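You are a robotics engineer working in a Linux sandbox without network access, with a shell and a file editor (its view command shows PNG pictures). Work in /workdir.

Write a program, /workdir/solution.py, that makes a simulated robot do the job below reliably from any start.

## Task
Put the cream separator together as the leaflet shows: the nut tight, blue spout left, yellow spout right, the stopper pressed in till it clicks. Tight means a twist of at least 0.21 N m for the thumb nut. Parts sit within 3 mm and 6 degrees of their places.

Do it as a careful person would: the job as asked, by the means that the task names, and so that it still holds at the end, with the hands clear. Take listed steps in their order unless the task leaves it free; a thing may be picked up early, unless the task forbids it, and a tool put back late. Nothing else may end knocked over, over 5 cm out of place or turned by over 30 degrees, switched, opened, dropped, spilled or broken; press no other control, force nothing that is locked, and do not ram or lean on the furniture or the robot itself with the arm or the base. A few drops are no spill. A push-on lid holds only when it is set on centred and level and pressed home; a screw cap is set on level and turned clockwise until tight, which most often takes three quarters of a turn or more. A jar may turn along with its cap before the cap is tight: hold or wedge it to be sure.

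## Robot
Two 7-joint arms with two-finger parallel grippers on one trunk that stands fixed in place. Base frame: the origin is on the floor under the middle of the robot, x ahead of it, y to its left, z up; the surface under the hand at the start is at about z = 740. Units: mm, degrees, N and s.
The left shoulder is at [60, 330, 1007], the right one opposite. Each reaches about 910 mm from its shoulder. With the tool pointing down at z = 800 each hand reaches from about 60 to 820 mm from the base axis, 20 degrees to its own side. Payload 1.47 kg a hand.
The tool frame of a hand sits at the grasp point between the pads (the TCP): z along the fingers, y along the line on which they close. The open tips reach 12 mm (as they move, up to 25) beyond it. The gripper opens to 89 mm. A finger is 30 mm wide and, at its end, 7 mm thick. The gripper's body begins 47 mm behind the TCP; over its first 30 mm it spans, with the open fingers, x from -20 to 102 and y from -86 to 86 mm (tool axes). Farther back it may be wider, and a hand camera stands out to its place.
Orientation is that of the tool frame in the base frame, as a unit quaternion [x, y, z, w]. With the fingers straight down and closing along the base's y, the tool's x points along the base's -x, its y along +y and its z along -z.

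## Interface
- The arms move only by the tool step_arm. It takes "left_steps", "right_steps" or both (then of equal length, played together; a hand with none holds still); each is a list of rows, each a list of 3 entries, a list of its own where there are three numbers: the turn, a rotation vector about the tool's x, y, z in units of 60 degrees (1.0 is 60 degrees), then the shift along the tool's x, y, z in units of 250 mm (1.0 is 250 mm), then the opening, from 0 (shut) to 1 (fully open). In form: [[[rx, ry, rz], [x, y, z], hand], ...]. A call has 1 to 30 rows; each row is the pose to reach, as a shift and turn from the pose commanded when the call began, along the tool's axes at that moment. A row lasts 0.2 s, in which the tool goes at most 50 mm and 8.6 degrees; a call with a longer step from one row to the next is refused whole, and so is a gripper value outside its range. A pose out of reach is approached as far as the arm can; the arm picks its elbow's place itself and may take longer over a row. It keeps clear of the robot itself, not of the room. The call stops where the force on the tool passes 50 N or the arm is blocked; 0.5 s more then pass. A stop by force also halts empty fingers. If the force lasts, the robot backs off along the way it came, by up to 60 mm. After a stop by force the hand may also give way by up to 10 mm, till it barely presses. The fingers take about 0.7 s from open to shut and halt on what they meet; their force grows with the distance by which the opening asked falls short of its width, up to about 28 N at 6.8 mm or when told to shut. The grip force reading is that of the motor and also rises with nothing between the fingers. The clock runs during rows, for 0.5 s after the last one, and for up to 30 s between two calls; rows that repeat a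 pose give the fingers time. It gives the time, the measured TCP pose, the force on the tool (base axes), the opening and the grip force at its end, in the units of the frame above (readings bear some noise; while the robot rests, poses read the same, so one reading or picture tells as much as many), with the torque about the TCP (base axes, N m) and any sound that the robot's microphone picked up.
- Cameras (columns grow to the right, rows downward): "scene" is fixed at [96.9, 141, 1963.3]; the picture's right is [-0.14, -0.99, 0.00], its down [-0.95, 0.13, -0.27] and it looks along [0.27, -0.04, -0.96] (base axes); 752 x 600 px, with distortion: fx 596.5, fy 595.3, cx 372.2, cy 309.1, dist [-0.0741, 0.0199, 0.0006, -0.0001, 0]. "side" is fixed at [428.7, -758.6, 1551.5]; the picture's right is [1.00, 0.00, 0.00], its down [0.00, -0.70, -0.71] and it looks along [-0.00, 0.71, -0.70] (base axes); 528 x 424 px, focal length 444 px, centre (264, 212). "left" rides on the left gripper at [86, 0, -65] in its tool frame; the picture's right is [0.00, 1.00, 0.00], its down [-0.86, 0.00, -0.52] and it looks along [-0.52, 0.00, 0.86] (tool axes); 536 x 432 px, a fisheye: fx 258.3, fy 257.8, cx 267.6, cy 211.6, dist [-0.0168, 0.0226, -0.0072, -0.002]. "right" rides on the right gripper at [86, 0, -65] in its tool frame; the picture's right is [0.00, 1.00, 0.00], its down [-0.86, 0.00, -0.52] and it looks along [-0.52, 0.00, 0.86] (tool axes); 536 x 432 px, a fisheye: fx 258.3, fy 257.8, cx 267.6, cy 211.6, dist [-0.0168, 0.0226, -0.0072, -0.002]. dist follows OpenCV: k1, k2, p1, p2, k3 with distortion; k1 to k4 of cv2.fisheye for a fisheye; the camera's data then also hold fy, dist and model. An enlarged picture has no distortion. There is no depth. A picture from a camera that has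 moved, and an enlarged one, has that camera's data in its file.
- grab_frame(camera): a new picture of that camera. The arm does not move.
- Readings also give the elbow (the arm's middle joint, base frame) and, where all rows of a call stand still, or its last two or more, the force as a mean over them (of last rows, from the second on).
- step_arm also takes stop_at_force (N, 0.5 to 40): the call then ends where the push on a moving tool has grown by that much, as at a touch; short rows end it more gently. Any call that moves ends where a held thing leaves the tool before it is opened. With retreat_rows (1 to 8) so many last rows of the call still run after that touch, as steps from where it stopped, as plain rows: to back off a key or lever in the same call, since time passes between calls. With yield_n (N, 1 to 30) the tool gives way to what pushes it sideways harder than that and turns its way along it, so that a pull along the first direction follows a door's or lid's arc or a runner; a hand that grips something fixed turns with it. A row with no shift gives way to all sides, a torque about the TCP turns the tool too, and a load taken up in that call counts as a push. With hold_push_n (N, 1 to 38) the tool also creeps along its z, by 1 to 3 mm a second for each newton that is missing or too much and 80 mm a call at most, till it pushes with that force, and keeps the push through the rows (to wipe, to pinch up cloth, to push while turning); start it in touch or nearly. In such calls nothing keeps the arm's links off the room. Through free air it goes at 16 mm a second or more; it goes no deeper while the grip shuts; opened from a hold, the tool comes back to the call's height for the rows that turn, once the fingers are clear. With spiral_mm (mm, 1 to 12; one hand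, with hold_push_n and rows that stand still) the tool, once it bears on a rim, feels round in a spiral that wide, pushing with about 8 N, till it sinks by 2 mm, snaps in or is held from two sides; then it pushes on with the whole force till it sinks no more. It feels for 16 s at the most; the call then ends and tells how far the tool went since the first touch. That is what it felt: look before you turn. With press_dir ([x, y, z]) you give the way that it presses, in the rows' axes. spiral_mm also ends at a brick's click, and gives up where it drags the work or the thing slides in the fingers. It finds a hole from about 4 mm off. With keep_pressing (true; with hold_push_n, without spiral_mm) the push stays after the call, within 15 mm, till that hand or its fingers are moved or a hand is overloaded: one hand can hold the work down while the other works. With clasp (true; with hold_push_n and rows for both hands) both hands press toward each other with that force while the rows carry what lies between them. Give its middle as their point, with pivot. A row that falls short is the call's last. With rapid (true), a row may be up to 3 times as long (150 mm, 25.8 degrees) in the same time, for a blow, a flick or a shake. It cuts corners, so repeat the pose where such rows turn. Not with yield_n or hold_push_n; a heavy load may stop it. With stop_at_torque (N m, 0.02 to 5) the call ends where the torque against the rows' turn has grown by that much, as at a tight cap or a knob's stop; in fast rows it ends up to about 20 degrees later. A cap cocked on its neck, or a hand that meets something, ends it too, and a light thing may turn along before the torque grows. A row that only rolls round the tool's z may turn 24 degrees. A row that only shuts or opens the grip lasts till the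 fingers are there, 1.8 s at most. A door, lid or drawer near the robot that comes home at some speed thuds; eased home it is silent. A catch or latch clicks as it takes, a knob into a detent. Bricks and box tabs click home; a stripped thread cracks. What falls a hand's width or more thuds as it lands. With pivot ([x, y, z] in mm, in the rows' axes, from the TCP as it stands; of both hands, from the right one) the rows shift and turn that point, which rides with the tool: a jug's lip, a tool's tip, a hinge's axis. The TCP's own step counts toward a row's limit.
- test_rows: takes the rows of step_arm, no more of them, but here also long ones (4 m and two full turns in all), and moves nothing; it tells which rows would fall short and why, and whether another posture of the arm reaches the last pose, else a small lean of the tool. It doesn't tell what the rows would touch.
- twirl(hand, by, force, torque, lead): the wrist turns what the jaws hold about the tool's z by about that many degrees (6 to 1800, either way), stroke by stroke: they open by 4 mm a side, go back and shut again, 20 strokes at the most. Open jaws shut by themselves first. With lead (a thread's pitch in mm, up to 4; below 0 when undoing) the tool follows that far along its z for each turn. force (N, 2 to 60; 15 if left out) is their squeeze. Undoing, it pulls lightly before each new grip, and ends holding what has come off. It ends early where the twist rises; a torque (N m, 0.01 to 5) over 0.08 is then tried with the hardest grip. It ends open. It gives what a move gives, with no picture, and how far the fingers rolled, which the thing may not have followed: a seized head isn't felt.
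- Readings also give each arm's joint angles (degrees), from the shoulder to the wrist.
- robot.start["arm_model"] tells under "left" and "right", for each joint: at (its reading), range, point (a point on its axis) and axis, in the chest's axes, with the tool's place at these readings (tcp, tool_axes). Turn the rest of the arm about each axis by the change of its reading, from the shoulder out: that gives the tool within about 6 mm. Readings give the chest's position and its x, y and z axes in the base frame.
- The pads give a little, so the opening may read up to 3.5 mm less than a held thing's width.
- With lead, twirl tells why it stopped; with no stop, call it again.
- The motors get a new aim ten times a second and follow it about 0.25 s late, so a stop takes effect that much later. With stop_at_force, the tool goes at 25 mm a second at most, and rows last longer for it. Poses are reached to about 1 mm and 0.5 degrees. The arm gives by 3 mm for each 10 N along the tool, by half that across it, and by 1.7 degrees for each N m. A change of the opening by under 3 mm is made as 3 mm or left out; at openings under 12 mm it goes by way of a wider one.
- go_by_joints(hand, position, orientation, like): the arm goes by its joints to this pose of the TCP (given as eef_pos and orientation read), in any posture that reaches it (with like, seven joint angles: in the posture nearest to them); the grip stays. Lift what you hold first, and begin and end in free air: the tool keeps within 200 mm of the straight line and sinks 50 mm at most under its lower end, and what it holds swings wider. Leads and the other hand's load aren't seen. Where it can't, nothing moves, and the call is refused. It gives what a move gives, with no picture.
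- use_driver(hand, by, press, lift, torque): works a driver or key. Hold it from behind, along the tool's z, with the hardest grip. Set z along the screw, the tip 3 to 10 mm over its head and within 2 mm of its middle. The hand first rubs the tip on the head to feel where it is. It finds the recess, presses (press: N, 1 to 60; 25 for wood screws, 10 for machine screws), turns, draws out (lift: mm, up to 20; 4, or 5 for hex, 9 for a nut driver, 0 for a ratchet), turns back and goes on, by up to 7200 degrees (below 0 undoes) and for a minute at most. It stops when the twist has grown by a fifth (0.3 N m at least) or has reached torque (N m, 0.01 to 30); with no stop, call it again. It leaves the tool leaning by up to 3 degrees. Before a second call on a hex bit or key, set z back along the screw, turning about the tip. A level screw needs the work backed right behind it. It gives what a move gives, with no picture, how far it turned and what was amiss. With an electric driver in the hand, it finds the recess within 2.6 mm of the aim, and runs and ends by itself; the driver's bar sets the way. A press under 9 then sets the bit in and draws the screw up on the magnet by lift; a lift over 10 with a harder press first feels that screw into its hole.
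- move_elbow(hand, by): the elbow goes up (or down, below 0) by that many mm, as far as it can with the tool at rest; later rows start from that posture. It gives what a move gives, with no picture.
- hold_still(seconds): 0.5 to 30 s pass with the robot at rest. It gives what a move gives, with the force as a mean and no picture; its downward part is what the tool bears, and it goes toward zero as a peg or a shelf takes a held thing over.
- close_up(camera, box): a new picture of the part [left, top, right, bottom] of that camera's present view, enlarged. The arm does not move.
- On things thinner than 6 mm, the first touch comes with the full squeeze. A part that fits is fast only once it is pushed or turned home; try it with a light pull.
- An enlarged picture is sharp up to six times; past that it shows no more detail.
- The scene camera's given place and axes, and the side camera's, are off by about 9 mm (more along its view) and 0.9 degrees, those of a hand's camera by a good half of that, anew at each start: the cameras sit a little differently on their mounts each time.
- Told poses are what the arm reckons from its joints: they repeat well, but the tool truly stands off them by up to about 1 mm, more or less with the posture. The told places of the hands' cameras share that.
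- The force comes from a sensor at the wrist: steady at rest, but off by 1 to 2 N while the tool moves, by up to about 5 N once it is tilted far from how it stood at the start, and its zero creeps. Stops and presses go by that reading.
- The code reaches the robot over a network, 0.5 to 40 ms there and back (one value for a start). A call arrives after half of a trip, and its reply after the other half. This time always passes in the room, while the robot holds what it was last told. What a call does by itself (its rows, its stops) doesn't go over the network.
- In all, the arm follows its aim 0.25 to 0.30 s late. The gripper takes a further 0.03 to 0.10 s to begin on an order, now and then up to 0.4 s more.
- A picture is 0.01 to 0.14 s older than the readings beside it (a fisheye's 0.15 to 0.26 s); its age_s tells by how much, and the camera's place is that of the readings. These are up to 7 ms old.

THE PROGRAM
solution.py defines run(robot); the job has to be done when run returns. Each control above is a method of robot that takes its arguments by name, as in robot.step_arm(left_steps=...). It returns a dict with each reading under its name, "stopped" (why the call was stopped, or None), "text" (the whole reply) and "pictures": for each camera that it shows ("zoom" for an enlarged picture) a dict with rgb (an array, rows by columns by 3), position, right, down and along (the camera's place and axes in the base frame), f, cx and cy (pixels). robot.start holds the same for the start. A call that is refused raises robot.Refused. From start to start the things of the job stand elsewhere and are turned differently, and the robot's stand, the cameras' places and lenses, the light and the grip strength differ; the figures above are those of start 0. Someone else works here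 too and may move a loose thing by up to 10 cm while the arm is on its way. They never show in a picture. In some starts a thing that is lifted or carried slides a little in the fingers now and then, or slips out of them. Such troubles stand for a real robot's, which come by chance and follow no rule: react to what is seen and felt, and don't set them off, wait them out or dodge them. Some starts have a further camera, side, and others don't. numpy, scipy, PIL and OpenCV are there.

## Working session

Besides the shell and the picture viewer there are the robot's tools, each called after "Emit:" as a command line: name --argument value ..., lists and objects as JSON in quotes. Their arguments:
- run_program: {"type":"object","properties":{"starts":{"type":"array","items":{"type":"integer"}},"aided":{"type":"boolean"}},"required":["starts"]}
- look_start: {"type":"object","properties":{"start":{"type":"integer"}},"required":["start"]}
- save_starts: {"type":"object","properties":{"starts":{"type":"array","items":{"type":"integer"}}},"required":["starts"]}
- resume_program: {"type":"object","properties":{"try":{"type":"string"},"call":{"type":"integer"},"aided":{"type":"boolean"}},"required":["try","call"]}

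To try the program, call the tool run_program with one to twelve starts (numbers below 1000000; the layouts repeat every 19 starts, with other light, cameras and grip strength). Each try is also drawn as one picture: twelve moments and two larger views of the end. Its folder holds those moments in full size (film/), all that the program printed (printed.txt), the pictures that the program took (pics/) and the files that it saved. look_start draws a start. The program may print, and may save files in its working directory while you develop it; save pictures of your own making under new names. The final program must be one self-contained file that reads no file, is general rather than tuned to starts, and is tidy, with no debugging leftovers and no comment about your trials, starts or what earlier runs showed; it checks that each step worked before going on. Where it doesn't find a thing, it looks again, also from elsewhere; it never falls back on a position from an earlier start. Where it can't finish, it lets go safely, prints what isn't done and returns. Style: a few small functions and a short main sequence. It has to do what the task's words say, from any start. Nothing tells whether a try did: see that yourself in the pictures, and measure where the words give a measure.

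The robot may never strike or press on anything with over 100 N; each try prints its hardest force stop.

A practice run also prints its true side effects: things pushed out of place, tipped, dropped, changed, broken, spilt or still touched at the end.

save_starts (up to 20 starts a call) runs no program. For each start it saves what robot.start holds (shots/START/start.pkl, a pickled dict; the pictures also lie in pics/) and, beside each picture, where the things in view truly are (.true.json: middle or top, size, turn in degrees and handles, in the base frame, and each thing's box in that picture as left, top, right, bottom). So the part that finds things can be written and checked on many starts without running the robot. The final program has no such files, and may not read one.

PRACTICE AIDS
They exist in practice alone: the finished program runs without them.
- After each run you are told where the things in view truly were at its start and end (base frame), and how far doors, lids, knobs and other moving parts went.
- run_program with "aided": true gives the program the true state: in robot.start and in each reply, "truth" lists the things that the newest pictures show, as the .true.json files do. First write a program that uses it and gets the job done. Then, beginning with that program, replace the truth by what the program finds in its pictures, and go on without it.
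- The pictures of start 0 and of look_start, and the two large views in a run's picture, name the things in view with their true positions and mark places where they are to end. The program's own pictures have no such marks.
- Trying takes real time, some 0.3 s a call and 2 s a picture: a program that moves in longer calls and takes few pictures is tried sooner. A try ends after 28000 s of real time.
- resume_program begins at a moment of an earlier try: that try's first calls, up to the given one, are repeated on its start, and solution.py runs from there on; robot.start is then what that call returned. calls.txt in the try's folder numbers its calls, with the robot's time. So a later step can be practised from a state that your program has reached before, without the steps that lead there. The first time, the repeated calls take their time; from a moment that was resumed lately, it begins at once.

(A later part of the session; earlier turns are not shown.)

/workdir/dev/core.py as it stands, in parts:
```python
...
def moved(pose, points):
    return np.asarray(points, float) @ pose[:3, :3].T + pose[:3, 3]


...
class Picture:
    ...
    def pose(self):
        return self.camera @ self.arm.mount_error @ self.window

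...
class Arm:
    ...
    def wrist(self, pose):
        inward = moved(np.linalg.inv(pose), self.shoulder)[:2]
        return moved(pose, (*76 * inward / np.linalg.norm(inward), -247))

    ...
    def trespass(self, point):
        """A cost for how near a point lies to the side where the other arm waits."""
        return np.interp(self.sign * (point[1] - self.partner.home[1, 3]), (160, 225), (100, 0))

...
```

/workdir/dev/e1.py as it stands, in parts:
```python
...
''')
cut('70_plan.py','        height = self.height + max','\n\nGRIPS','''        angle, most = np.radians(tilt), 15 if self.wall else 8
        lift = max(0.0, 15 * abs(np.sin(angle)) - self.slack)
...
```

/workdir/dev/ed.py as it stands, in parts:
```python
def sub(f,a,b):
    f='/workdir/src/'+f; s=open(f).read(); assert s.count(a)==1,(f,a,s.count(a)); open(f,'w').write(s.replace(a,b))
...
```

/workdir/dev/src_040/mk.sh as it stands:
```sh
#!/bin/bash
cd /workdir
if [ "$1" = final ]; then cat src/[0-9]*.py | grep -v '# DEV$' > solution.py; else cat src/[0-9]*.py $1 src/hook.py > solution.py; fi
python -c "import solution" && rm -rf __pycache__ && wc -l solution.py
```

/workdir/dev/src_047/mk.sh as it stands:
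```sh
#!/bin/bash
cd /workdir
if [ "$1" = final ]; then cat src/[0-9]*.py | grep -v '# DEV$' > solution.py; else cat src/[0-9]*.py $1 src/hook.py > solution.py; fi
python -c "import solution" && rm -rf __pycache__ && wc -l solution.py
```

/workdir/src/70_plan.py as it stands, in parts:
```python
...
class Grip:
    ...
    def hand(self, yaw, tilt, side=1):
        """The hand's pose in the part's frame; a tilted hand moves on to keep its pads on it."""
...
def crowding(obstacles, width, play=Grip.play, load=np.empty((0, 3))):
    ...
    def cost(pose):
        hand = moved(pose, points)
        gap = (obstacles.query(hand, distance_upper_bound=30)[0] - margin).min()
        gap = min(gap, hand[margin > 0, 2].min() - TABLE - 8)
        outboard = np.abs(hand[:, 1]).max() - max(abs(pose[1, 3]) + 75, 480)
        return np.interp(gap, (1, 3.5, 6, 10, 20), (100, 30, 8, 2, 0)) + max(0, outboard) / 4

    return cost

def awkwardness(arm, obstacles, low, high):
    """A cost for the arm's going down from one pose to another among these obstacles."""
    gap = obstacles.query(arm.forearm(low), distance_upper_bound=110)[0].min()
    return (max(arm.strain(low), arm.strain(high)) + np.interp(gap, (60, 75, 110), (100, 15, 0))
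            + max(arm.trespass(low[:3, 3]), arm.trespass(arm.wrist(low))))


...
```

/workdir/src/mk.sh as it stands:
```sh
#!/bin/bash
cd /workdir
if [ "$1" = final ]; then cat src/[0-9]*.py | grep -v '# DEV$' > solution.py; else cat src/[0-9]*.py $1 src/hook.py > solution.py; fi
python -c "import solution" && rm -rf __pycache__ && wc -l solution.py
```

Emit:
run_program --starts '[142,143,144,145,146,147,148,149,150,152,154,160]'

```text
start 142: the program ran to its end; ended at 1117 s after 652 calls; force stops 0; side effects: none; picture: runs/048_start142/film.png
truly, at the start (base frame, mm): bowl foot middle [542.0, 165.0, 755.0], turned -29.0 degrees; rubber ring middle [405.0, 365.0, 744.0], turned -76.0 degrees; steel cone middle [750.0, 59.0, 749.0], turned 164.0 degrees; steel cone middle [430.0, 534.0, 749.0], turned -68.0 degrees; steel cone middle [446.0, 264.0, 749.0], turned 166.0 degrees; brass cone middle [644.0, 201.0, 749.0], turned -175.0 degrees; bowl hood middle [497.0, 376.0, 768.0], turned 170.0 degrees; blue spout middle [425.0, -49.0, 765.0], turned 95.0 degrees; yellow spout middle [655.0, -121.0, 764.0], turned -174.0 degrees; float chamber middle [412.0, -458.0, 761.0], turned 72.0 degrees; milk float middle [465.0, 453.0, 751.0], turned 150.0 degrees; milk tank middle [592.0, -428.0, 777.0], turned -70.0 degrees; thumb nut middle [631.0, 380.0, 747.0], turned -156.0 degrees; tank stopper middle [706.0, 232.0, 750.0], turned 71.0 degrees
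truly, at the end (base frame, mm): bowl foot middle [530.0, 50.0, 809.0], turned -150.0 degrees; rubber ring middle [530.0, 50.0, 808.0], turned 81.0 degrees; steel cone middle [530.0, 50.0, 842.0], turned 103.0 degrees; steel cone middle [530.0, 50.0, 833.0], turned -108.0 degrees; steel cone middle [530.0, 50.0, 824.0], turned 166.0 degrees; brass cone middle [530.0, 50.0, 851.0], turned 105.0 degrees; bowl hood middle [530.0, 51.0, 840.0], turned 120.0 degrees; blue spout middle [530.0, 82.0, 816.0], turned 89.0 degrees; yellow spout middle [529.0, 19.0, 859.0], turned -91.0 degrees; float chamber middle [530.0, 50.0, 898.0], turned 131.0 degrees; milk float middle [530.0, 49.0, 900.0], turned 104.0 degrees; milk tank middle [530.0, 51.0, 951.0], turned -25.0 degrees; thumb nut middle [530.0, 50.0, 876.0], turned -45.0 degrees; tank stopper middle [530.0, 51.0, 968.0], turned 46.0 degrees
(steel cone): it does not sit in its p | (steel cone): the fingers shut to 0.0  | arator is put together. | base [529 50] elbow 410 1135 real 2951

start 143: the program ran to its end; ended at 1232 s after 734 calls; force stops 0; side effects: none; picture: runs/048_start143/film.png
truly, at the start (base frame, mm): bowl foot middle [636.0, 164.0, 755.0], turned -59.0 degrees; rubber ring middle [368.0, 27.0, 744.0], turned -95.0 degrees; steel cone middle [372.0, 361.0, 749.0], turned 148.0 degrees; steel cone middle [427.0, 138.0, 749.0], turned 104.0 degrees; steel cone middle [429.0, 264.0, 749.0], turned -133.0 degrees; brass cone middle [546.0, 375.0, 749.0], turned -106.0 degrees; bowl hood middle [375.0, 461.0, 768.0], turned 78.0 degrees; blue spout middle [359.0, -220.0, 765.0], turned -86.0 degrees; yellow spout middle [607.0, -132.0, 764.0], turned 6.0 degrees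; float chamber middle [371.0, -476.0, 761.0], turned 117.0 degrees; milk float middle [503.0, 140.0, 751.0], turned -35.0 degrees; milk tank middle [558.0, -437.0, 777.0], turned -66.0 degrees; thumb nut middle [504.0, 301.0, 747.0], turned 127.0 degrees; tank stopper middle [598.0, 78.0, 757.0], turned 134.0 degrees; tap block middle [620.0, 260.0, 751.0], turned -90.0 degrees
truly, at the end (base frame, mm): bowl foot middle [480.0, -1.0, 809.0], turned -30.0 degrees; rubber ring middle [480.0, -1.0, 808.0], turned -93.0 degrees; steel cone middle [480.0, 0.0, 842.0], turned 99.0 degrees; steel cone middle [480.0, -1.0, 833.0], turned 105.0 degrees; steel cone middle [480.0, 0.0, 824.0], turned -130.0 degrees; brass cone middle [480.0, 0.0, 851.0], turned -141.0 degrees; bowl hood middle [480.0, 0.0, 840.0], turned 12.0 degrees; blue spout middle [480.0, 32.0, 816.0], turned 90.0 degrees; yellow spout middle [480.0, -32.0, 859.0], turned -90.0 degrees; float chamber middle [480.0, 1.0, 898.0], turned 163.0 degrees; milk float middle [480.0, -1.0, 900.0], turned -51.0 degrees; milk tank middle [480.0, 0.0, 951.0], turned -21.0 degrees; thumb nut middle [480.0, 0.0, 876.0], turned 92.0 degrees; tank stopper middle [480.0, 0.0, 968.0], turned -174.0 degrees
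(rubber ring): the fingers shut to 0.0 | (steel cone): it slipped out of the fi | (steel cone): it slipped out of the fi | (yellow spout): it slipped out of the  | arator is put together. | base [480 0] elbow 484 1153 real 3217

start 144: the program ran to its end; ended at 1052 s after 600 calls; force stops 0; side effects: none; picture: runs/048_start144/film.png
truly, at the start (base frame, mm): bowl foot middle [477.0, 21.0, 755.0], turned -137.0 degrees; rubber ring middle [491.0, 174.0, 744.0], turned -80.0 degrees; steel cone middle [433.0, 338.0, 749.0], turned 23.0 degrees; steel cone middle [488.0, -128.0, 749.0], turned -109.0 degrees; steel cone middle [763.0, 143.0, 749.0], turned 40.0 degrees; brass cone middle [795.0, -108.0, 749.0], turned 21.0 degrees; bowl hood middle [575.0, 304.0, 768.0], turned 6.0 degrees; blue spout middle [492.0, -303.0, 765.0], turned -113.0 degrees; yellow spout middle [680.0, -375.0, 764.0], turned -1.0 degrees; float chamber middle [478.0, -500.0, 761.0], turned 1.0 degrees; milk float middle [735.0, 379.0, 751.0], turned 86.0 degrees; milk tank middle [665.0, -549.0, 777.0], turned -98.0 degrees; thumb nut middle [653.0, 223.0, 747.0], turned -77.0 degrees; tank stopper middle [627.0, 110.0, 792.0], turned -123.0 degrees; tap block middle [627.0, 110.0, 751.0], turned -123.0 degrees
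truly, at the end (base frame, mm): bowl foot middle [580.0, -50.0, 809.0], turned -105.0 degrees; rubber ring middle [580.0, -50.0, 808.0], turned -46.0 degrees; steel cone middle [580.0, -50.0, 833.0], turned -8.0 degrees; steel cone middle [580.0, -50.0, 824.0], turned -96.0 degrees; steel cone middle [580.0, -50.0, 842.0], turned 8.0 degrees; brass cone middle [580.0, -50.0, 851.0], turned -16.0 degrees; bowl hood middle [581.0, -50.0, 840.0], turned -31.0 degrees; blue spout middle [581.0, -17.0, 816.0], turned 89.0 degrees; yellow spout middle [580.0, -82.0, 859.0], turned -90.0 degrees; float chamber middle [580.0, -50.0, 898.0], turned 48.0 degrees; milk float middle [581.0, -49.0, 900.0], turned 56.0 degrees; milk tank middle [580.0, -49.0, 951.0], turned -83.0 degrees; thumb nut middle [580.0, -50.0, 876.0], turned 24.0 degrees; tank stopper middle [580.0, -49.0, 968.0], turned -129.0 degrees
arator is put together. | base [580 -50] elbow 483 1109 real 2832

start 145: the program ran to its end; ended at 1247 s after 704 calls; force stops 0; side effects: none; picture: runs/048_start145/film.png
truly, at the start (base frame, mm): bowl foot middle [287.0, 63.0, 755.0], turned -28.0 degrees; rubber ring middle [365.0, 403.0, 744.0], turned 91.0 degrees; steel cone middle [376.0, 271.0, 749.0], turned -148.0 degrees; steel cone middle [311.0, -34.0, 749.0], turned 160.0 degrees; steel cone middle [538.0, 305.0, 749.0], turned 168.0 degrees; brass cone middle [530.0, 85.0, 749.0], turned 103.0 degrees; bowl hood middle [269.0, 428.0, 768.0], turned -42.0 degrees; blue spout middle [303.0, -250.0, 765.0], turned -85.0 degrees; yellow spout middle [483.0, -294.0, 764.0], turned 173.0 degrees; float chamber middle [337.0, -453.0, 761.0], turned -159.0 degrees; milk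 float middle [299.0, 193.0, 751.0], turned 8.0 degrees; milk tank middle [691.0, -375.0, 777.0], turned 137.0 degrees; thumb nut middle [458.0, 121.0, 747.0], turned 37.0 degrees; tank stopper middle [653.0, 205.0, 750.0], turned -122.0 degrees; tap block middle [570.0, 210.0, 751.0], turned -90.0 degrees
truly, at the end (base frame, mm): bowl foot middle [430.0, -50.0, 809.0], turned -57.0 degrees; rubber ring middle [430.0, -51.0, 808.0], turned -170.0 degrees; steel cone middle [430.0, -51.0, 842.0], turned -177.0 degrees; steel cone middle [430.0, -51.0, 833.0], turned 150.0 degrees; steel cone middle [430.0, -50.0, 824.0], turned 123.0 degrees; brass cone middle [430.0, -50.0, 851.0], turned 90.0 degrees; bowl hood middle [429.0, -51.0, 840.0], turned -85.0 degrees; blue spout middle [430.0, -18.0, 816.0], turned 91.0 degrees; yellow spout middle [431.0, -83.0, 859.0], turned -89.0 degrees; float chamber middle [430.0, -50.0, 898.0], turned -173.0 degrees; milk float middle [431.0, -51.0, 900.0], turned -148.0 degrees; milk tank middle [431.0, -51.0, 951.0], turned -164.0 degrees; thumb nut middle [430.0, -50.0, 875.0], turned 33.0 degrees; tank stopper middle [431.0, -51.0, 968.0], turned -142.0 degrees; tap block middle [570.0, 210.0, 751.0], turned -90.0 degrees
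(milk float): it slipped out of the fi | arator is put together. | base [430 -50] elbow 559 1158 real 3261

start 146: the program ran to its end; ended at 1071 s after 620 calls; force stops 0; side effects: none; picture: runs/048_start146/film.png
truly, at the start (base frame, mm): bowl foot middle [265.0, 281.0, 755.0], turned 154.0 degrees; rubber ring middle [330.0, 597.0, 744.0], turned -135.0 degrees; steel cone middle [638.0, 209.0, 749.0], turned 34.0 degrees; steel cone middle [472.0, 550.0, 749.0], turned -129.0 degrees; steel cone middle [390.0, 287.0, 749.0], turned 134.0 degrees; brass cone middle [273.0, 128.0, 749.0], turned -67.0 degrees; bowl hood middle [326.0, 393.0, 768.0], turned 163.0 degrees; blue spout middle [319.0, -69.0, 765.0], turned -66.0 degrees; yellow spout middle [675.0, 10.0, 764.0], turned -41.0 degrees; float chamber middle [455.0, -273.0, 761.0], turned -170.0 degrees; milk float middle [529.0, 265.0, 751.0], turned 59.0 degrees; milk tank middle [675.0, -353.0, 777.0], turned 31.0 degrees; thumb nut middle [415.0, 374.0, 747.0], turned 20.0 degrees; tank stopper middle [558.0, 414.0, 750.0], turned 127.0 degrees; tap block middle [492.0, 417.0, 751.0], turned -93.0 degrees
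truly, at the end (base frame, mm): bowl foot middle [430.0, 100.0, 809.0], turned 138.0 degrees; rubber ring middle [430.0, 99.0, 808.0], turned 99.0 degrees; steel cone middle [430.0, 100.0, 842.0], turned 63.0 degrees; steel cone middle [430.0, 100.0, 833.0], turned 170.0 degrees; steel cone middle [430.0, 100.0, 824.0], turned 118.0 degrees; brass cone middle [430.0, 100.0, 851.0], turned -71.0 degrees; bowl hood middle [430.0, 99.0, 841.0], turned 115.0 degrees; blue spout middle [430.0, 132.0, 816.0], turned 89.0 degrees; yellow spout middle [430.0, 68.0, 859.0], turned -90.0 degrees; float chamber middle [430.0, 99.0, 898.0], turned -128.0 degrees; milk float middle [430.0, 100.0, 900.0], turned 42.0 degrees; milk tank middle [429.0, 100.0, 951.0], turned 88.0 degrees; thumb nut middle [430.0, 100.0, 876.0], turned 166.0 degrees; tank stopper middle [429.0, 100.0, 968.0], turned 55.0 degrees; tap block middle [492.0, 417.0, 751.0], turned -93.0 degrees
pouts (separator): the yellow spout ha | arator is put together. | base [430 100] elbow 455 1160 real 2914

start 147: the program ran to its end; ended at 1121 s after 653 calls; force stops 0; side effects: none; picture: runs/048_start147/film.png
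truly, at the start (base frame, mm): bowl foot middle [300.0, 231.0, 755.0], turned -26.0 degrees; rubber ring middle [411.0, 256.0, 744.0], turned -22.0 degrees; steel cone middle [323.0, 116.0, 749.0], turned 128.0 degrees; steel cone middle [563.0, 411.0, 749.0], turned -32.0 degrees; steel cone middle [397.0, 373.0, 749.0], turned -119.0 degrees; brass cone middle [507.0, 170.0, 749.0], turned 124.0 degrees; bowl hood middle [302.0, 454.0, 768.0], turned 68.0 degrees; blue spout middle [311.0, -39.0, 765.0], turned 77.0 degrees; yellow spout middle [576.0, -87.0, 764.0], turned 33.0 degrees; float chamber middle [302.0, -222.0, 761.0], turned 18.0 degrees; milk float middle [475.0, 518.0, 751.0], turned -31.0 degrees; milk tank middle [486.0, -353.0, 777.0], turned 120.0 degrees; thumb nut middle [507.0, 289.0, 747.0], turned -112.0 degrees; tank stopper middle [627.0, 296.0, 750.0], turned -22.0 degrees
truly, at the end (base frame, mm): bowl foot middle [430.0, 50.0, 809.0], turned -42.0 degrees; rubber ring middle [430.0, 50.0, 808.0], turned -101.0 degrees; steel cone middle [430.0, 50.0, 833.0], turned 170.0 degrees; steel cone middle [430.0, 50.0, 842.0], turned -77.0 degrees; steel cone middle [430.0, 50.0, 824.0], turned -132.0 degrees; brass cone middle [430.0, 50.0, 851.0], turned 105.0 degrees; bowl hood middle [430.0, 50.0, 840.0], turned 35.0 degrees; blue spout middle [430.0, 82.0, 816.0], turned 91.0 degrees; yellow spout middle [430.0, 18.0, 859.0], turned -90.0 degrees; float chamber middle [431.0, 51.0, 898.0], turned -11.0 degrees; milk float middle [430.0, 50.0, 900.0], turned -92.0 degrees; milk tank middle [431.0, 50.0, 951.0], turned 180.0 degrees; thumb nut middle [430.0, 50.0, 876.0], turned -111.0 degrees; tank stopper middle [431.0, 50.0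, 968.0], turned -126.0 degrees; tap block middle [570.0, 310.0, 751.0], turned -90.0 degrees
(brass cone): the fingers shut to 0.0  | arator is put together. | base [430 50] elbow 523 1156 real 3019

start 148: the program ran to its end; ended at 1060 s after 617 calls; force stops 0; side effects: none; picture: runs/048_start148/film.png
truly, at the start (base frame, mm): bowl foot middle [280.0, 7.0, 755.0], turned -129.0 degrees; rubber ring middle [325.0, -158.0, 744.0], turned -58.0 degrees; steel cone middle [385.0, 34.0, 749.0], turned 66.0 degrees; steel cone middle [378.0, 368.0, 749.0], turned 9.0 degrees; steel cone middle [289.0, 193.0, 749.0], turned 55.0 degrees; brass cone middle [634.0, -75.0, 749.0], turned -85.0 degrees; bowl hood middle [371.0, 182.0, 768.0], turned 96.0 degrees; blue spout middle [306.0, -317.0, 765.0], turned -93.0 degrees; yellow spout middle [574.0, -226.0, 764.0], turned -169.0 degrees; float chamber middle [397.0, -556.0, 761.0], turned -73.0 degrees; milk float middle [496.0, 329.0, 751.0], turned -39.0 degrees; milk tank middle [666.0, -500.0, 777.0], turned -91.0 degrees; thumb nut middle [439.0, 197.0, 747.0], turned 110.0 degrees; tank stopper middle [584.0, 31.0, 750.0], turned 43.0 degrees; tap block middle [570.0, 160.0, 751.0], turned -90.0 degrees
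truly, at the end (base frame, mm): bowl foot middle [430.0, -100.0, 809.0], turned -159.0 degrees; rubber ring middle [430.0, -100.0, 808.0], turned -167.0 degrees; steel cone middle [430.0, -100.0, 833.0], turned 48.0 degrees; steel cone middle [430.0, -100.0, 842.0], turned -51.0 degrees; steel cone middle [430.0, -100.0, 824.0], turned 21.0 degrees; brass cone middle [430.0, -100.0, 851.0], turned -81.0 degrees; bowl hood middle [430.0, -100.0, 840.0], turned 84.0 degrees; blue spout middle [431.0, -68.0, 816.0], turned 90.0 degrees; yellow spout middle [431.0, -133.0, 859.0], turned -88.0 degrees; float chamber middle [430.0, -100.0, 898.0], turned 2.0 degrees; milk float middle [431.0, -99.0, 900.0], turned -85.0 degrees; milk tank middle [429.0, -99.0, 951.0], turned -60.0 degrees; thumb nut middle [430.0, -100.0, 875.0], turned 89.0 degrees; tank stopper middle [429.0, -99.0, 968.0], turned 43.0 degrees
arator is put together. | base [431 -100] elbow 479 1182 real 3066

start 149: the program ran to its end; ended at 1069 s after 608 calls; force stops 0; side effects: none; picture: runs/048_start149/film.png
truly, at the start (base frame, mm): bowl foot middle [278.0, 387.0, 755.0], turned 127.0 degrees; rubber ring middle [296.0, 221.0, 744.0], turned -92.0 degrees; steel cone middle [628.0, 159.0, 749.0], turned -104.0 degrees; steel cone middle [588.0, 430.0, 749.0], turned 56.0 degrees; steel cone middle [383.0, 339.0, 749.0], turned 15.0 degrees; brass cone middle [477.0, 297.0, 749.0], turned 52.0 degrees; bowl hood middle [412.0, 186.0, 768.0], turned -25.0 degrees; blue spout middle [343.0, -179.0, 765.0], turned -177.0 degrees; yellow spout middle [592.0, -143.0, 764.0], turned 75.0 degrees; float chamber middle [316.0, -376.0, 761.0], turned -55.0 degrees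; milk float middle [339.0, 505.0, 751.0], turned 126.0 degrees; milk tank middle [510.0, -399.0, 777.0], turned 137.0 degrees; thumb nut middle [539.0, 156.0, 747.0], turned -172.0 degrees; tank stopper middle [642.0, 295.0, 750.0], turned -43.0 degrees; tap block middle [570.0, 310.0, 751.0], turned -90.0 degrees
truly, at the end (base frame, mm): bowl foot middle [430.0, 50.0, 809.0], turned 81.0 degrees; rubber ring middle [431.0, 50.0, 808.0], turned 6.0 degrees; steel cone middle [430.0, 50.0, 833.0], turned -97.0 degrees; steel cone middle [430.0, 50.0, 842.0], turned 2.0 degrees; steel cone middle [430.0, 50.0, 824.0], turned -7.0 degrees; brass cone middle [430.0, 50.0, 851.0], turned 3.0 degrees; bowl hood middle [430.0, 49.0, 840.0], turned -72.0 degrees; blue spout middle [430.0, 81.0, 816.0], turned 89.0 degrees; yellow spout middle [431.0, 18.0, 859.0], turned -89.0 degrees; float chamber middle [430.0, 49.0, 898.0], turned -69.0 degrees; milk float middle [430.0, 51.0, 900.0], turned 81.0 degrees; milk tank middle [430.0, 50.0, 951.0], turned -163.0 degrees; thumb nut middle [430.0, 50.0, 876.0], turned 96.0 degrees; tank stopper middle [430.0, 50.0, 968.0], turned -129.0 degrees; tap block middle [570.0, 310.0, 751.0], turned -90.0 degrees
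arator is put together. | base [430 49] elbow 517 1185 real 2975

start 150: the program ran to its end; ended at 1166 s after 656 calls; force stops 0; side effects: none; picture: runs/048_start150/film.png
truly, at the start (base frame, mm): bowl foot middle [374.0, 244.0, 755.0], turned -162.0 degrees; rubber ring middle [374.0, 131.0, 744.0], turned -128.0 degrees; steel cone middle [470.0, -159.0, 749.0], turned -123.0 degrees; steel cone middle [467.0, 221.0, 749.0], turned 21.0 degrees; steel cone middle [626.0, 334.0, 749.0], turned -170.0 degrees; brass cone middle [410.0, 361.0, 749.0], turned 14.0 degrees; bowl hood middle [498.0, 472.0, 768.0], turned 34.0 degrees; blue spout middle [353.0, -211.0, 765.0], turned -87.0 degrees; yellow spout middle [617.0, -158.0, 764.0], turned 50.0 degrees; float chamber middle [420.0, -447.0, 761.0], turned 106.0 degrees; milk float middle [470.0, 134.0, 751.0], turned -60.0 degrees; milk tank middle [671.0, -407.0, 777.0], turned 152.0 degrees; thumb nut middle [643.0, 59.0, 747.0], turned 138.0 degrees; tank stopper middle [720.0, 180.0, 750.0], turned 159.0 degrees; tap block middle [620.0, 260.0, 751.0], turned -90.0 degrees
truly, at the end (base frame, mm): bowl foot middle [480.0, 0.0, 809.0], turned 168.0 degrees; rubber ring middle [480.0, 0.0, 808.0], turned -31.0 degrees; steel cone middle [480.0, -1.0, 824.0], turned -134.0 degrees; steel cone middle [480.0, -1.0, 842.0], turned 5.0 degrees; steel cone middle [480.0, -1.0, 833.0], turned 87.0 degrees; brass cone middle [480.0, -1.0, 851.0], turned -24.0 degrees; bowl hood middle [480.0, -1.0, 840.0], turned -34.0 degrees; blue spout middle [480.0, 33.0, 816.0], turned 90.0 degrees; yellow spout middle [480.0, -32.0, 859.0], turned -90.0 degrees; float chamber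 middle [481.0, 0.0, 898.0], turned 167.0 degrees; milk float middle [480.0, 0.0, 900.0], turned -72.0 degrees; milk tank middle [480.0, 1.0, 951.0], turned -162.0 degrees; thumb nut middle [480.0, 0.0, 876.0], turned -179.0 degrees; tank stopper middle [480.0, 1.0, 968.0], turned -98.0 degrees
arator is put together. | base [480 -0] elbow 469 1134 real 3084

start 152: the program ran to its end; ended at 1100 s after 626 calls; force stops 0; side effects: none; picture: runs/048_start152/film.png
truly, at the start (base frame, mm): bowl foot middle [315.0, 180.0, 755.0], turned -111.0 degrees; rubber ring middle [369.0, 333.0, 744.0], turned 68.0 degrees; steel cone middle [432.0, 590.0, 749.0], turned -4.0 degrees; steel cone middle [719.0, 162.0, 749.0], turned -12.0 degrees; steel cone middle [404.0, 440.0, 749.0], turned 84.0 degrees; brass cone middle [468.0, 362.0, 749.0], turned 35.0 degrees; bowl hood middle [256.0, 294.0, 768.0], turned 64.0 degrees; blue spout middle [334.0, -36.0, 765.0], turned 105.0 degrees; yellow spout middle [488.0, -131.0, 764.0], turned -90.0 degrees; float chamber middle [405.0, -345.0, 761.0], turned 105.0 degrees; milk float middle [272.0, 439.0, 751.0], turned 55.0 degrees; milk tank middle [651.0, -259.0, 777.0], turned 70.0 degrees; thumb nut middle [420.0, 211.0, 747.0], turned 137.0 degrees; tank stopper middle [684.0, 109.0, 750.0], turned -57.0 degrees
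truly, at the end (base frame, mm): bowl foot middle [430.0, 100.0, 809.0], turned -82.0 degrees; rubber ring middle [431.0, 99.0, 808.0], turned -50.0 degrees; steel cone middle [431.0, 100.0, 833.0], turned -65.0 degrees; steel cone middle [430.0, 100.0, 842.0], turned -73.0 degrees; steel cone middle [430.0, 100.0, 824.0], turned 68.0 degrees; brass cone middle [430.0, 100.0, 851.0], turned 3.0 degrees; bowl hood middle [430.0, 99.0, 840.0], turned 47.0 degrees; blue spout middle [430.0, 132.0, 816.0], turned 90.0 degrees; yellow spout middle [429.0, 69.0, 859.0], turned -90.0 degrees; float chamber middle [430.0, 100.0, 898.0], turned 150.0 degrees; milk float middle [430.0, 100.0, 900.0], turned 25.0 degrees; milk tank middle [430.0, 99.0, 951.0], turned 114.0 degrees; thumb nut middle [430.0, 100.0, 876.0], turned -160.0 degrees; tank stopper middle [430.0, 99.0, 968.0], turned 39.0 degrees; tap block middle [570.0, 360.0, 751.0], turned -90.0 degrees
arator is put together. | base [430 99] elbow 467 1114 real 3048

start 154: the program ran to its end; ended at 1162 s after 671 calls; force stops 0; side effects: none; picture: runs/048_start154/film.png
truly, at the start (base frame, mm): bowl foot middle [323.0, -156.0, 755.0], turned 61.0 degrees; rubber ring middle [363.0, -44.0, 744.0], turned -146.0 degrees; steel cone middle [353.0, 120.0, 749.0], turned -47.0 degrees; steel cone middle [379.0, 252.0, 749.0], turned 75.0 degrees; steel cone middle [469.0, 18.0, 749.0], turned -43.0 degrees; brass cone middle [510.0, 125.0, 749.0], turned -126.0 degrees; bowl hood middle [343.0, 350.0, 768.0], turned -161.0 degrees; blue spout middle [333.0, -322.0, 765.0], turned -91.0 degrees; yellow spout middle [675.0, -225.0, 764.0], turned -86.0 degrees; float chamber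 middle [385.0, -502.0, 761.0], turned -69.0 degrees; milk float middle [657.0, 48.0, 751.0], turned 136.0 degrees; milk tank middle [622.0, -566.0, 777.0], turned 163.0 degrees; thumb nut middle [541.0, 17.0, 747.0], turned -43.0 degrees; tank stopper middle [741.0, -15.0, 750.0], turned -83.0 degrees
truly, at the end (base frame, mm): bowl foot middle [480.0, -100.0, 809.0], turned 76.0 degrees; rubber ring middle [481.0, -100.0, 808.0], turned 85.0 degrees; steel cone middle [480.0, -101.0, 842.0], turned -64.0 degrees; steel cone middle [480.0, -100.0, 833.0], turned 44.0 degrees; steel cone middle [480.0, -100.0, 824.0], turned -118.0 degrees; brass cone middle [480.0, -100.0, 851.0], turned -147.0 degrees; bowl hood middle [480.0, -101.0, 841.0], turned 89.0 degrees; blue spout middle [481.0, -69.0, 816.0], turned 89.0 degrees; yellow spout middle [480.0, -132.0, 859.0], turned -91.0 degrees; float chamber middle [481.0, -100.0, 898.0], turned -25.0 degrees; milk float middle [480.0, -101.0, 900.0], turned 124.0 degrees; milk tank middle [482.0, -100.0, 951.0], turned -154.0 degrees; thumb nut middle [480.0, -100.0, 876.0], turned 63.0 degrees; tank stopper middle [482.0, -100.0, 968.0], turned -143.0 degrees
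(yellow spout): it slipped out of the  | arator is put together. | base [481 -100] elbow 573 1090 real 2991

start 160: the program ran to its end; ended at 1046 s after 604 calls; force stops 0; side effects: none; picture: runs/048_start160/film.png
truly, at the start (base frame, mm): bowl foot middle [316.0, -132.0, 755.0], turned 101.0 degrees; rubber ring middle [357.0, -43.0, 744.0], turned 103.0 degrees; steel cone middle [639.0, 93.0, 749.0], turned -116.0 degrees; steel cone middle [481.0, 71.0, 749.0], turned 97.0 degrees; steel cone middle [327.0, 381.0, 749.0], turned 157.0 degrees; brass cone middle [360.0, 117.0, 749.0], turned -2.0 degrees; bowl hood middle [461.0, 287.0, 768.0], turned 10.0 degrees; blue spout middle [392.0, -294.0, 765.0], turned -112.0 degrees; yellow spout middle [657.0, -321.0, 764.0], turned 22.0 degrees; float chamber middle [339.0, -477.0, 761.0], turned -9.0 degrees; milk float middle [492.0, 368.0, 751.0], turned 91.0 degrees; milk tank middle [543.0, -535.0, 777.0], turned -14.0 degrees; thumb nut middle [558.0, 129.0, 747.0], turned -50.0 degrees; tank stopper middle [628.0, 246.0, 750.0], turned 140.0 degrees; tap block middle [552.0, 238.0, 751.0], turned -58.0 degrees
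truly, at the end (base frame, mm): bowl foot middle [480.0, -51.0, 809.0], turned 118.0 degrees; rubber ring middle [481.0, -51.0, 808.0], turned -28.0 degrees; steel cone middle [480.0, -51.0, 824.0], turned -150.0 degrees; steel cone middle [480.0, -51.0, 833.0], turned -10.0 degrees; steel cone middle [480.0, -51.0, 842.0], turned 95.0 degrees; brass cone middle [480.0, -51.0, 851.0], turned -25.0 degrees; bowl hood middle [480.0, -51.0, 840.0], turned -42.0 degrees; blue spout middle [480.0, -18.0, 816.0], turned 90.0 degrees; yellow spout middle [481.0, -82.0, 859.0], turned -89.0 degrees; float chamber middle [480.0, -50.0, 898.0], turned 22.0 degrees; milk float middle [480.0, -50.0, 900.0], turned 45.0 degrees; milk tank middle [480.0, -50.0, 951.0], turned 45.0 degrees; thumb nut middle [480.0, -50.0, 876.0], turned 18.0 degrees; tank stopper middle [480.0, -50.0, 968.0], turned 43.0 degrees; tap block middle [552.0, 238.0, 751.0], turned -58.0 degrees
arator is put together. | base [480 -50] elbow 541 1147 real 2784
```

```bash
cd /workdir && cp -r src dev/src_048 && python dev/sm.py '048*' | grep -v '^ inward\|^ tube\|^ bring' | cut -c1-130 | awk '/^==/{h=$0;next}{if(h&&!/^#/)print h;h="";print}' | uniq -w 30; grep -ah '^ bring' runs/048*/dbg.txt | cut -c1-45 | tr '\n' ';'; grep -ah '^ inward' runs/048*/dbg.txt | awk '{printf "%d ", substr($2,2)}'
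```

```text
# 142 L 9
== steel cone call 155
 inspect p35 ev20 d[-0.5 0.1 0.1 1.3 3.5 0.0]
 inspect p36 ev19 d[-0.3 0 0.1 1.1 3.3 0]
 inspect p37 ev19 d[-0.3 0 0.2 1.1 3.2 0]
!! put_on (steel cone): it does not sit in its place (call 191, pic 37)
 inspect p38 ev20 d[-0.5 0.3 -0.4 1.3 3.6 -0.0]
 inspect p39 ev19 d[-0.3 0.2 -0.2 1.1 3.5 0]
 inspect p40 ev19 d[-0.2 0.3 -0.1 1.1 3.3 0]
== steel cone call 220
!! put_on (steel cone): the fingers shut to 0 mm and not to 21 mm (call 239, pic 47)
# 143 L 10
== rubber ring call 116
!! put_on (rubber ring): the fingers shut to 0 mm and not to 4.5 mm (call 136, pic 26)
== steel cone call 171
  call 192: None stopped in row 5 (left hand): the held thing left the tool; the commanded pose is now the measured one
!! put_on (steel cone): it slipped out of the fingers (call 192, pic 36)
  lies 
== steel cone call 255
  call 275: None stopped in row 7 (left hand): the held thing left the tool; the commanded pose is now the measured one
!! put_on (steel cone): it slipped out of the fingers (call 275, pic 52)
  lies 
== yellow spout call 472
  call 492: None stopped in row 6 (right hand): the held thing left the tool; the commanded pose is now the measured one
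!! put_on (yellow spout): it slipped out of the fingers (call 492, pic 92)
  lies 
== free_stopper milk tank call 595
 cost 113.4210215518461
# 144 L 11
# 145 L 12
== milk float call 489
  call 511: thud None
  call 512: None stopped in row 1 (left hand): the held thing left the tool; the commanded pose is now the measured one
!! put_on (milk float): it slipped out of the fingers (call 512, pic 98)
  lies 
 turn left [365.8 225.3 771.5] 14 150 [447.7 336.4 766.4] 140 120
# 146 L 13
== check_spouts separator call 585
!! check_spouts (separator): the yellow spout had turned (call 600, pic 111)
# 147 L 14
== brass cone call 249
!! put_on (brass cone): the fingers shut to 0 mm and not to 21 mm (call 268, pic 51)
== free_stopper milk tank call 512
 cost 26.76948245684552
# 148 L 15
# 149 L 16
# 150 L 17
== free_stopper milk tank call 517
 cost 101.58481575721098
# 152 L 0
== free_stopper milk tank call 489
 cost 100.35699724732625
# 154 L 2
== steel cone call 188
 spiral [0.1 0.4 1.2]
== brass cone call 256
 inspect p53 ev22 d[0.7 -0.7 3.0 0.1 0.0 -0.0]
 inspect p54 ev20 d[0.0 0 1.5 0.3 0.3 0]
== yellow spout call 400
  call 420: None stopped in row 5 (right hand): the held thing left the tool; the commanded pose is now the measured one
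!! put_on (yellow spout): it slipped out of the fingers (call 420, pic 78)
  lies 
== free_stopper milk tank call 524
 cost 71.4696760665407
# 160 L 8
 bring left [499.5 318.6 1017.3] 1103.2329913; bring left [440.0 260.2 803.7] 840.0; bring left [440.0 260.2 794.9] 875.0; bring left [439.8 270.9 1014.6] 1103.0013307; bring left [447.7 336.4 792.2] 840.0; bring left [380.0 222.9 1013.2] 840.0; bring left [440.1 -146.0 1012.5] 1102.893115; bring left [380.0 309.7 794.4] 840.0; bring left [380.3 -199.4 1015.2] 1050.0; bring left [380.1 173.4 1012.8] 840.0; bring left [380.9 -197.7 1012.8] 1050.0; bring left [500.0 399.8 803.7] 840.0; bring left [440.0 259.8 794.7] 840.0; bring left [440.7 270.3 1014.9] 1103.0823931; bring left [380.0 359.3 794.1] 840.0; bring left [560.1 -141.4 1009.3] 1050.0; bring left [440.0 159.7 796.0] 840.0; bring left [440.0 173.1 1013.0] 840.0; bring left [379.8 224.1 1012.8] 840.0;160 60 120 100 40 40 20 20 20 20 80 40 80 100 60 20 0 60 60 80 80 60 60 40 20 20 120 120 60 100 60 60 0 60 40 100 40 0 100 80 100 40 0 20 20 20 20 80 140 60 20 80 60 60 160 160 40 100 20 0 20 140 20 120 40 0 80 100 100 160 60 60 20 100 80 120 80 
```

```bash
cd /workdir && grep -a -B3 -A3 'shut to' runs/048*/dbg.txt | grep -a 'plan\|!!' | cut -c15-100; for r in 037 040 048; do tail -qn1 runs/$r*/printed.txt | grep -ao 'base \[.*real' | sed 's/base \[[0-9]* //; s/\] elbow//; s/ [0-9]* real//' | awk '{printf "%d ", $2-$1}'; echo; done
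```

```text
142/dbg.txt- plan left tw1 tilt0 [429 533 776] tw1 tilt0 [529 50 861]
142/dbg.txt:!! put_on (steel cone): the fingers shut to 0.0 mm and not to 21 mm (call 
142/dbg.txt- plan left tw-8 tilt0 [400 476 776] tw1 tilt0 [529 50 861]
143/dbg.txt- plan left tw123 tilt35 [344 38 771] tw-67 tilt35 [506 2 835]
143/dbg.txt:!! put_on (rubber ring): the fingers shut to 0.0 mm and not to 4.5 mm (cal
143/dbg.txt- plan right tw-87 tilt35 [356 127 771] tw-69 tilt35 [485 26 835]
147/dbg.txt- plan left tw110 tilt0 [508 170 776] tw7 tilt0 [430 50 879]
147/dbg.txt:!! put_on (brass cone): the fingers shut to 0.0 mm and not to 21 mm (call 
147/dbg.txt- plan left tw0 tilt0 [554 197 776] tw7 tilt0 [430 50 879]
551 478 496 432 435 674 454 517 466 408 677 
644 369 445 558 529 470 420 544 429 403 
360 484 533 609 355 473 579 468 469 368 673 591 
```

View /workdir/runs/048_start154/film.png

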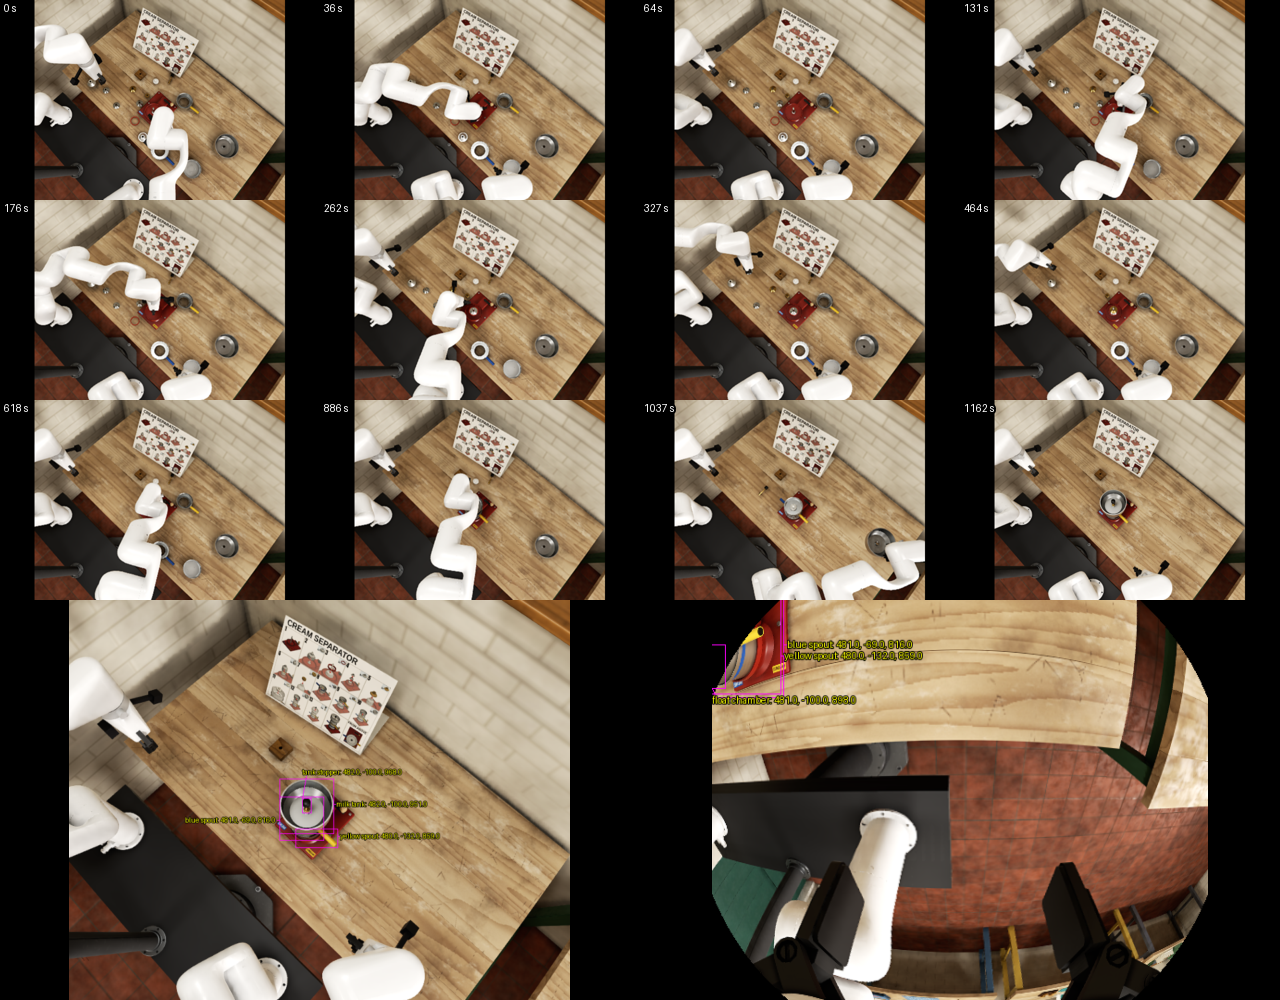

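```bash
cd /workdir/dev && cat > e.py <<'EOF'
from ed import *
sub('70_plan.py','''        outboard = np.abs(hand[:, 1]).max() - max(abs(pose[1, 3]) + 75, 480)
        return np.interp(gap, (1, 3.5, 6, 10, 20), (100, 30, 8, 2, 0)) + max(0, outboard) / 4
''','''        return np.interp(gap, (1, 3.5, 6, 10, 20), (100, 30, 8, 2, 0))
''')
sub('70_plan.py','''def awkwardness(''','''def outboard(pose):
    """A cost for how far camera or wrist stand out toward a wall at the table's end."""
    farthest = np.abs(moved(pose, [(55, 0, -70), (0, 0, -305)])[:, 1]).max() + 50
    return max(0, farthest - max(abs(pose[1, 3]) + 75, 480)) / 4


def awkwardness(''')
sub('70_plan.py','''arm.trespass(arm.wrist(low))))
''','''arm.trespass(arm.wrist(low))) + outboard(low))
''')
EOF
python e.py && cd .. && src/mk.sh
```

```text
1598 solution.py
```

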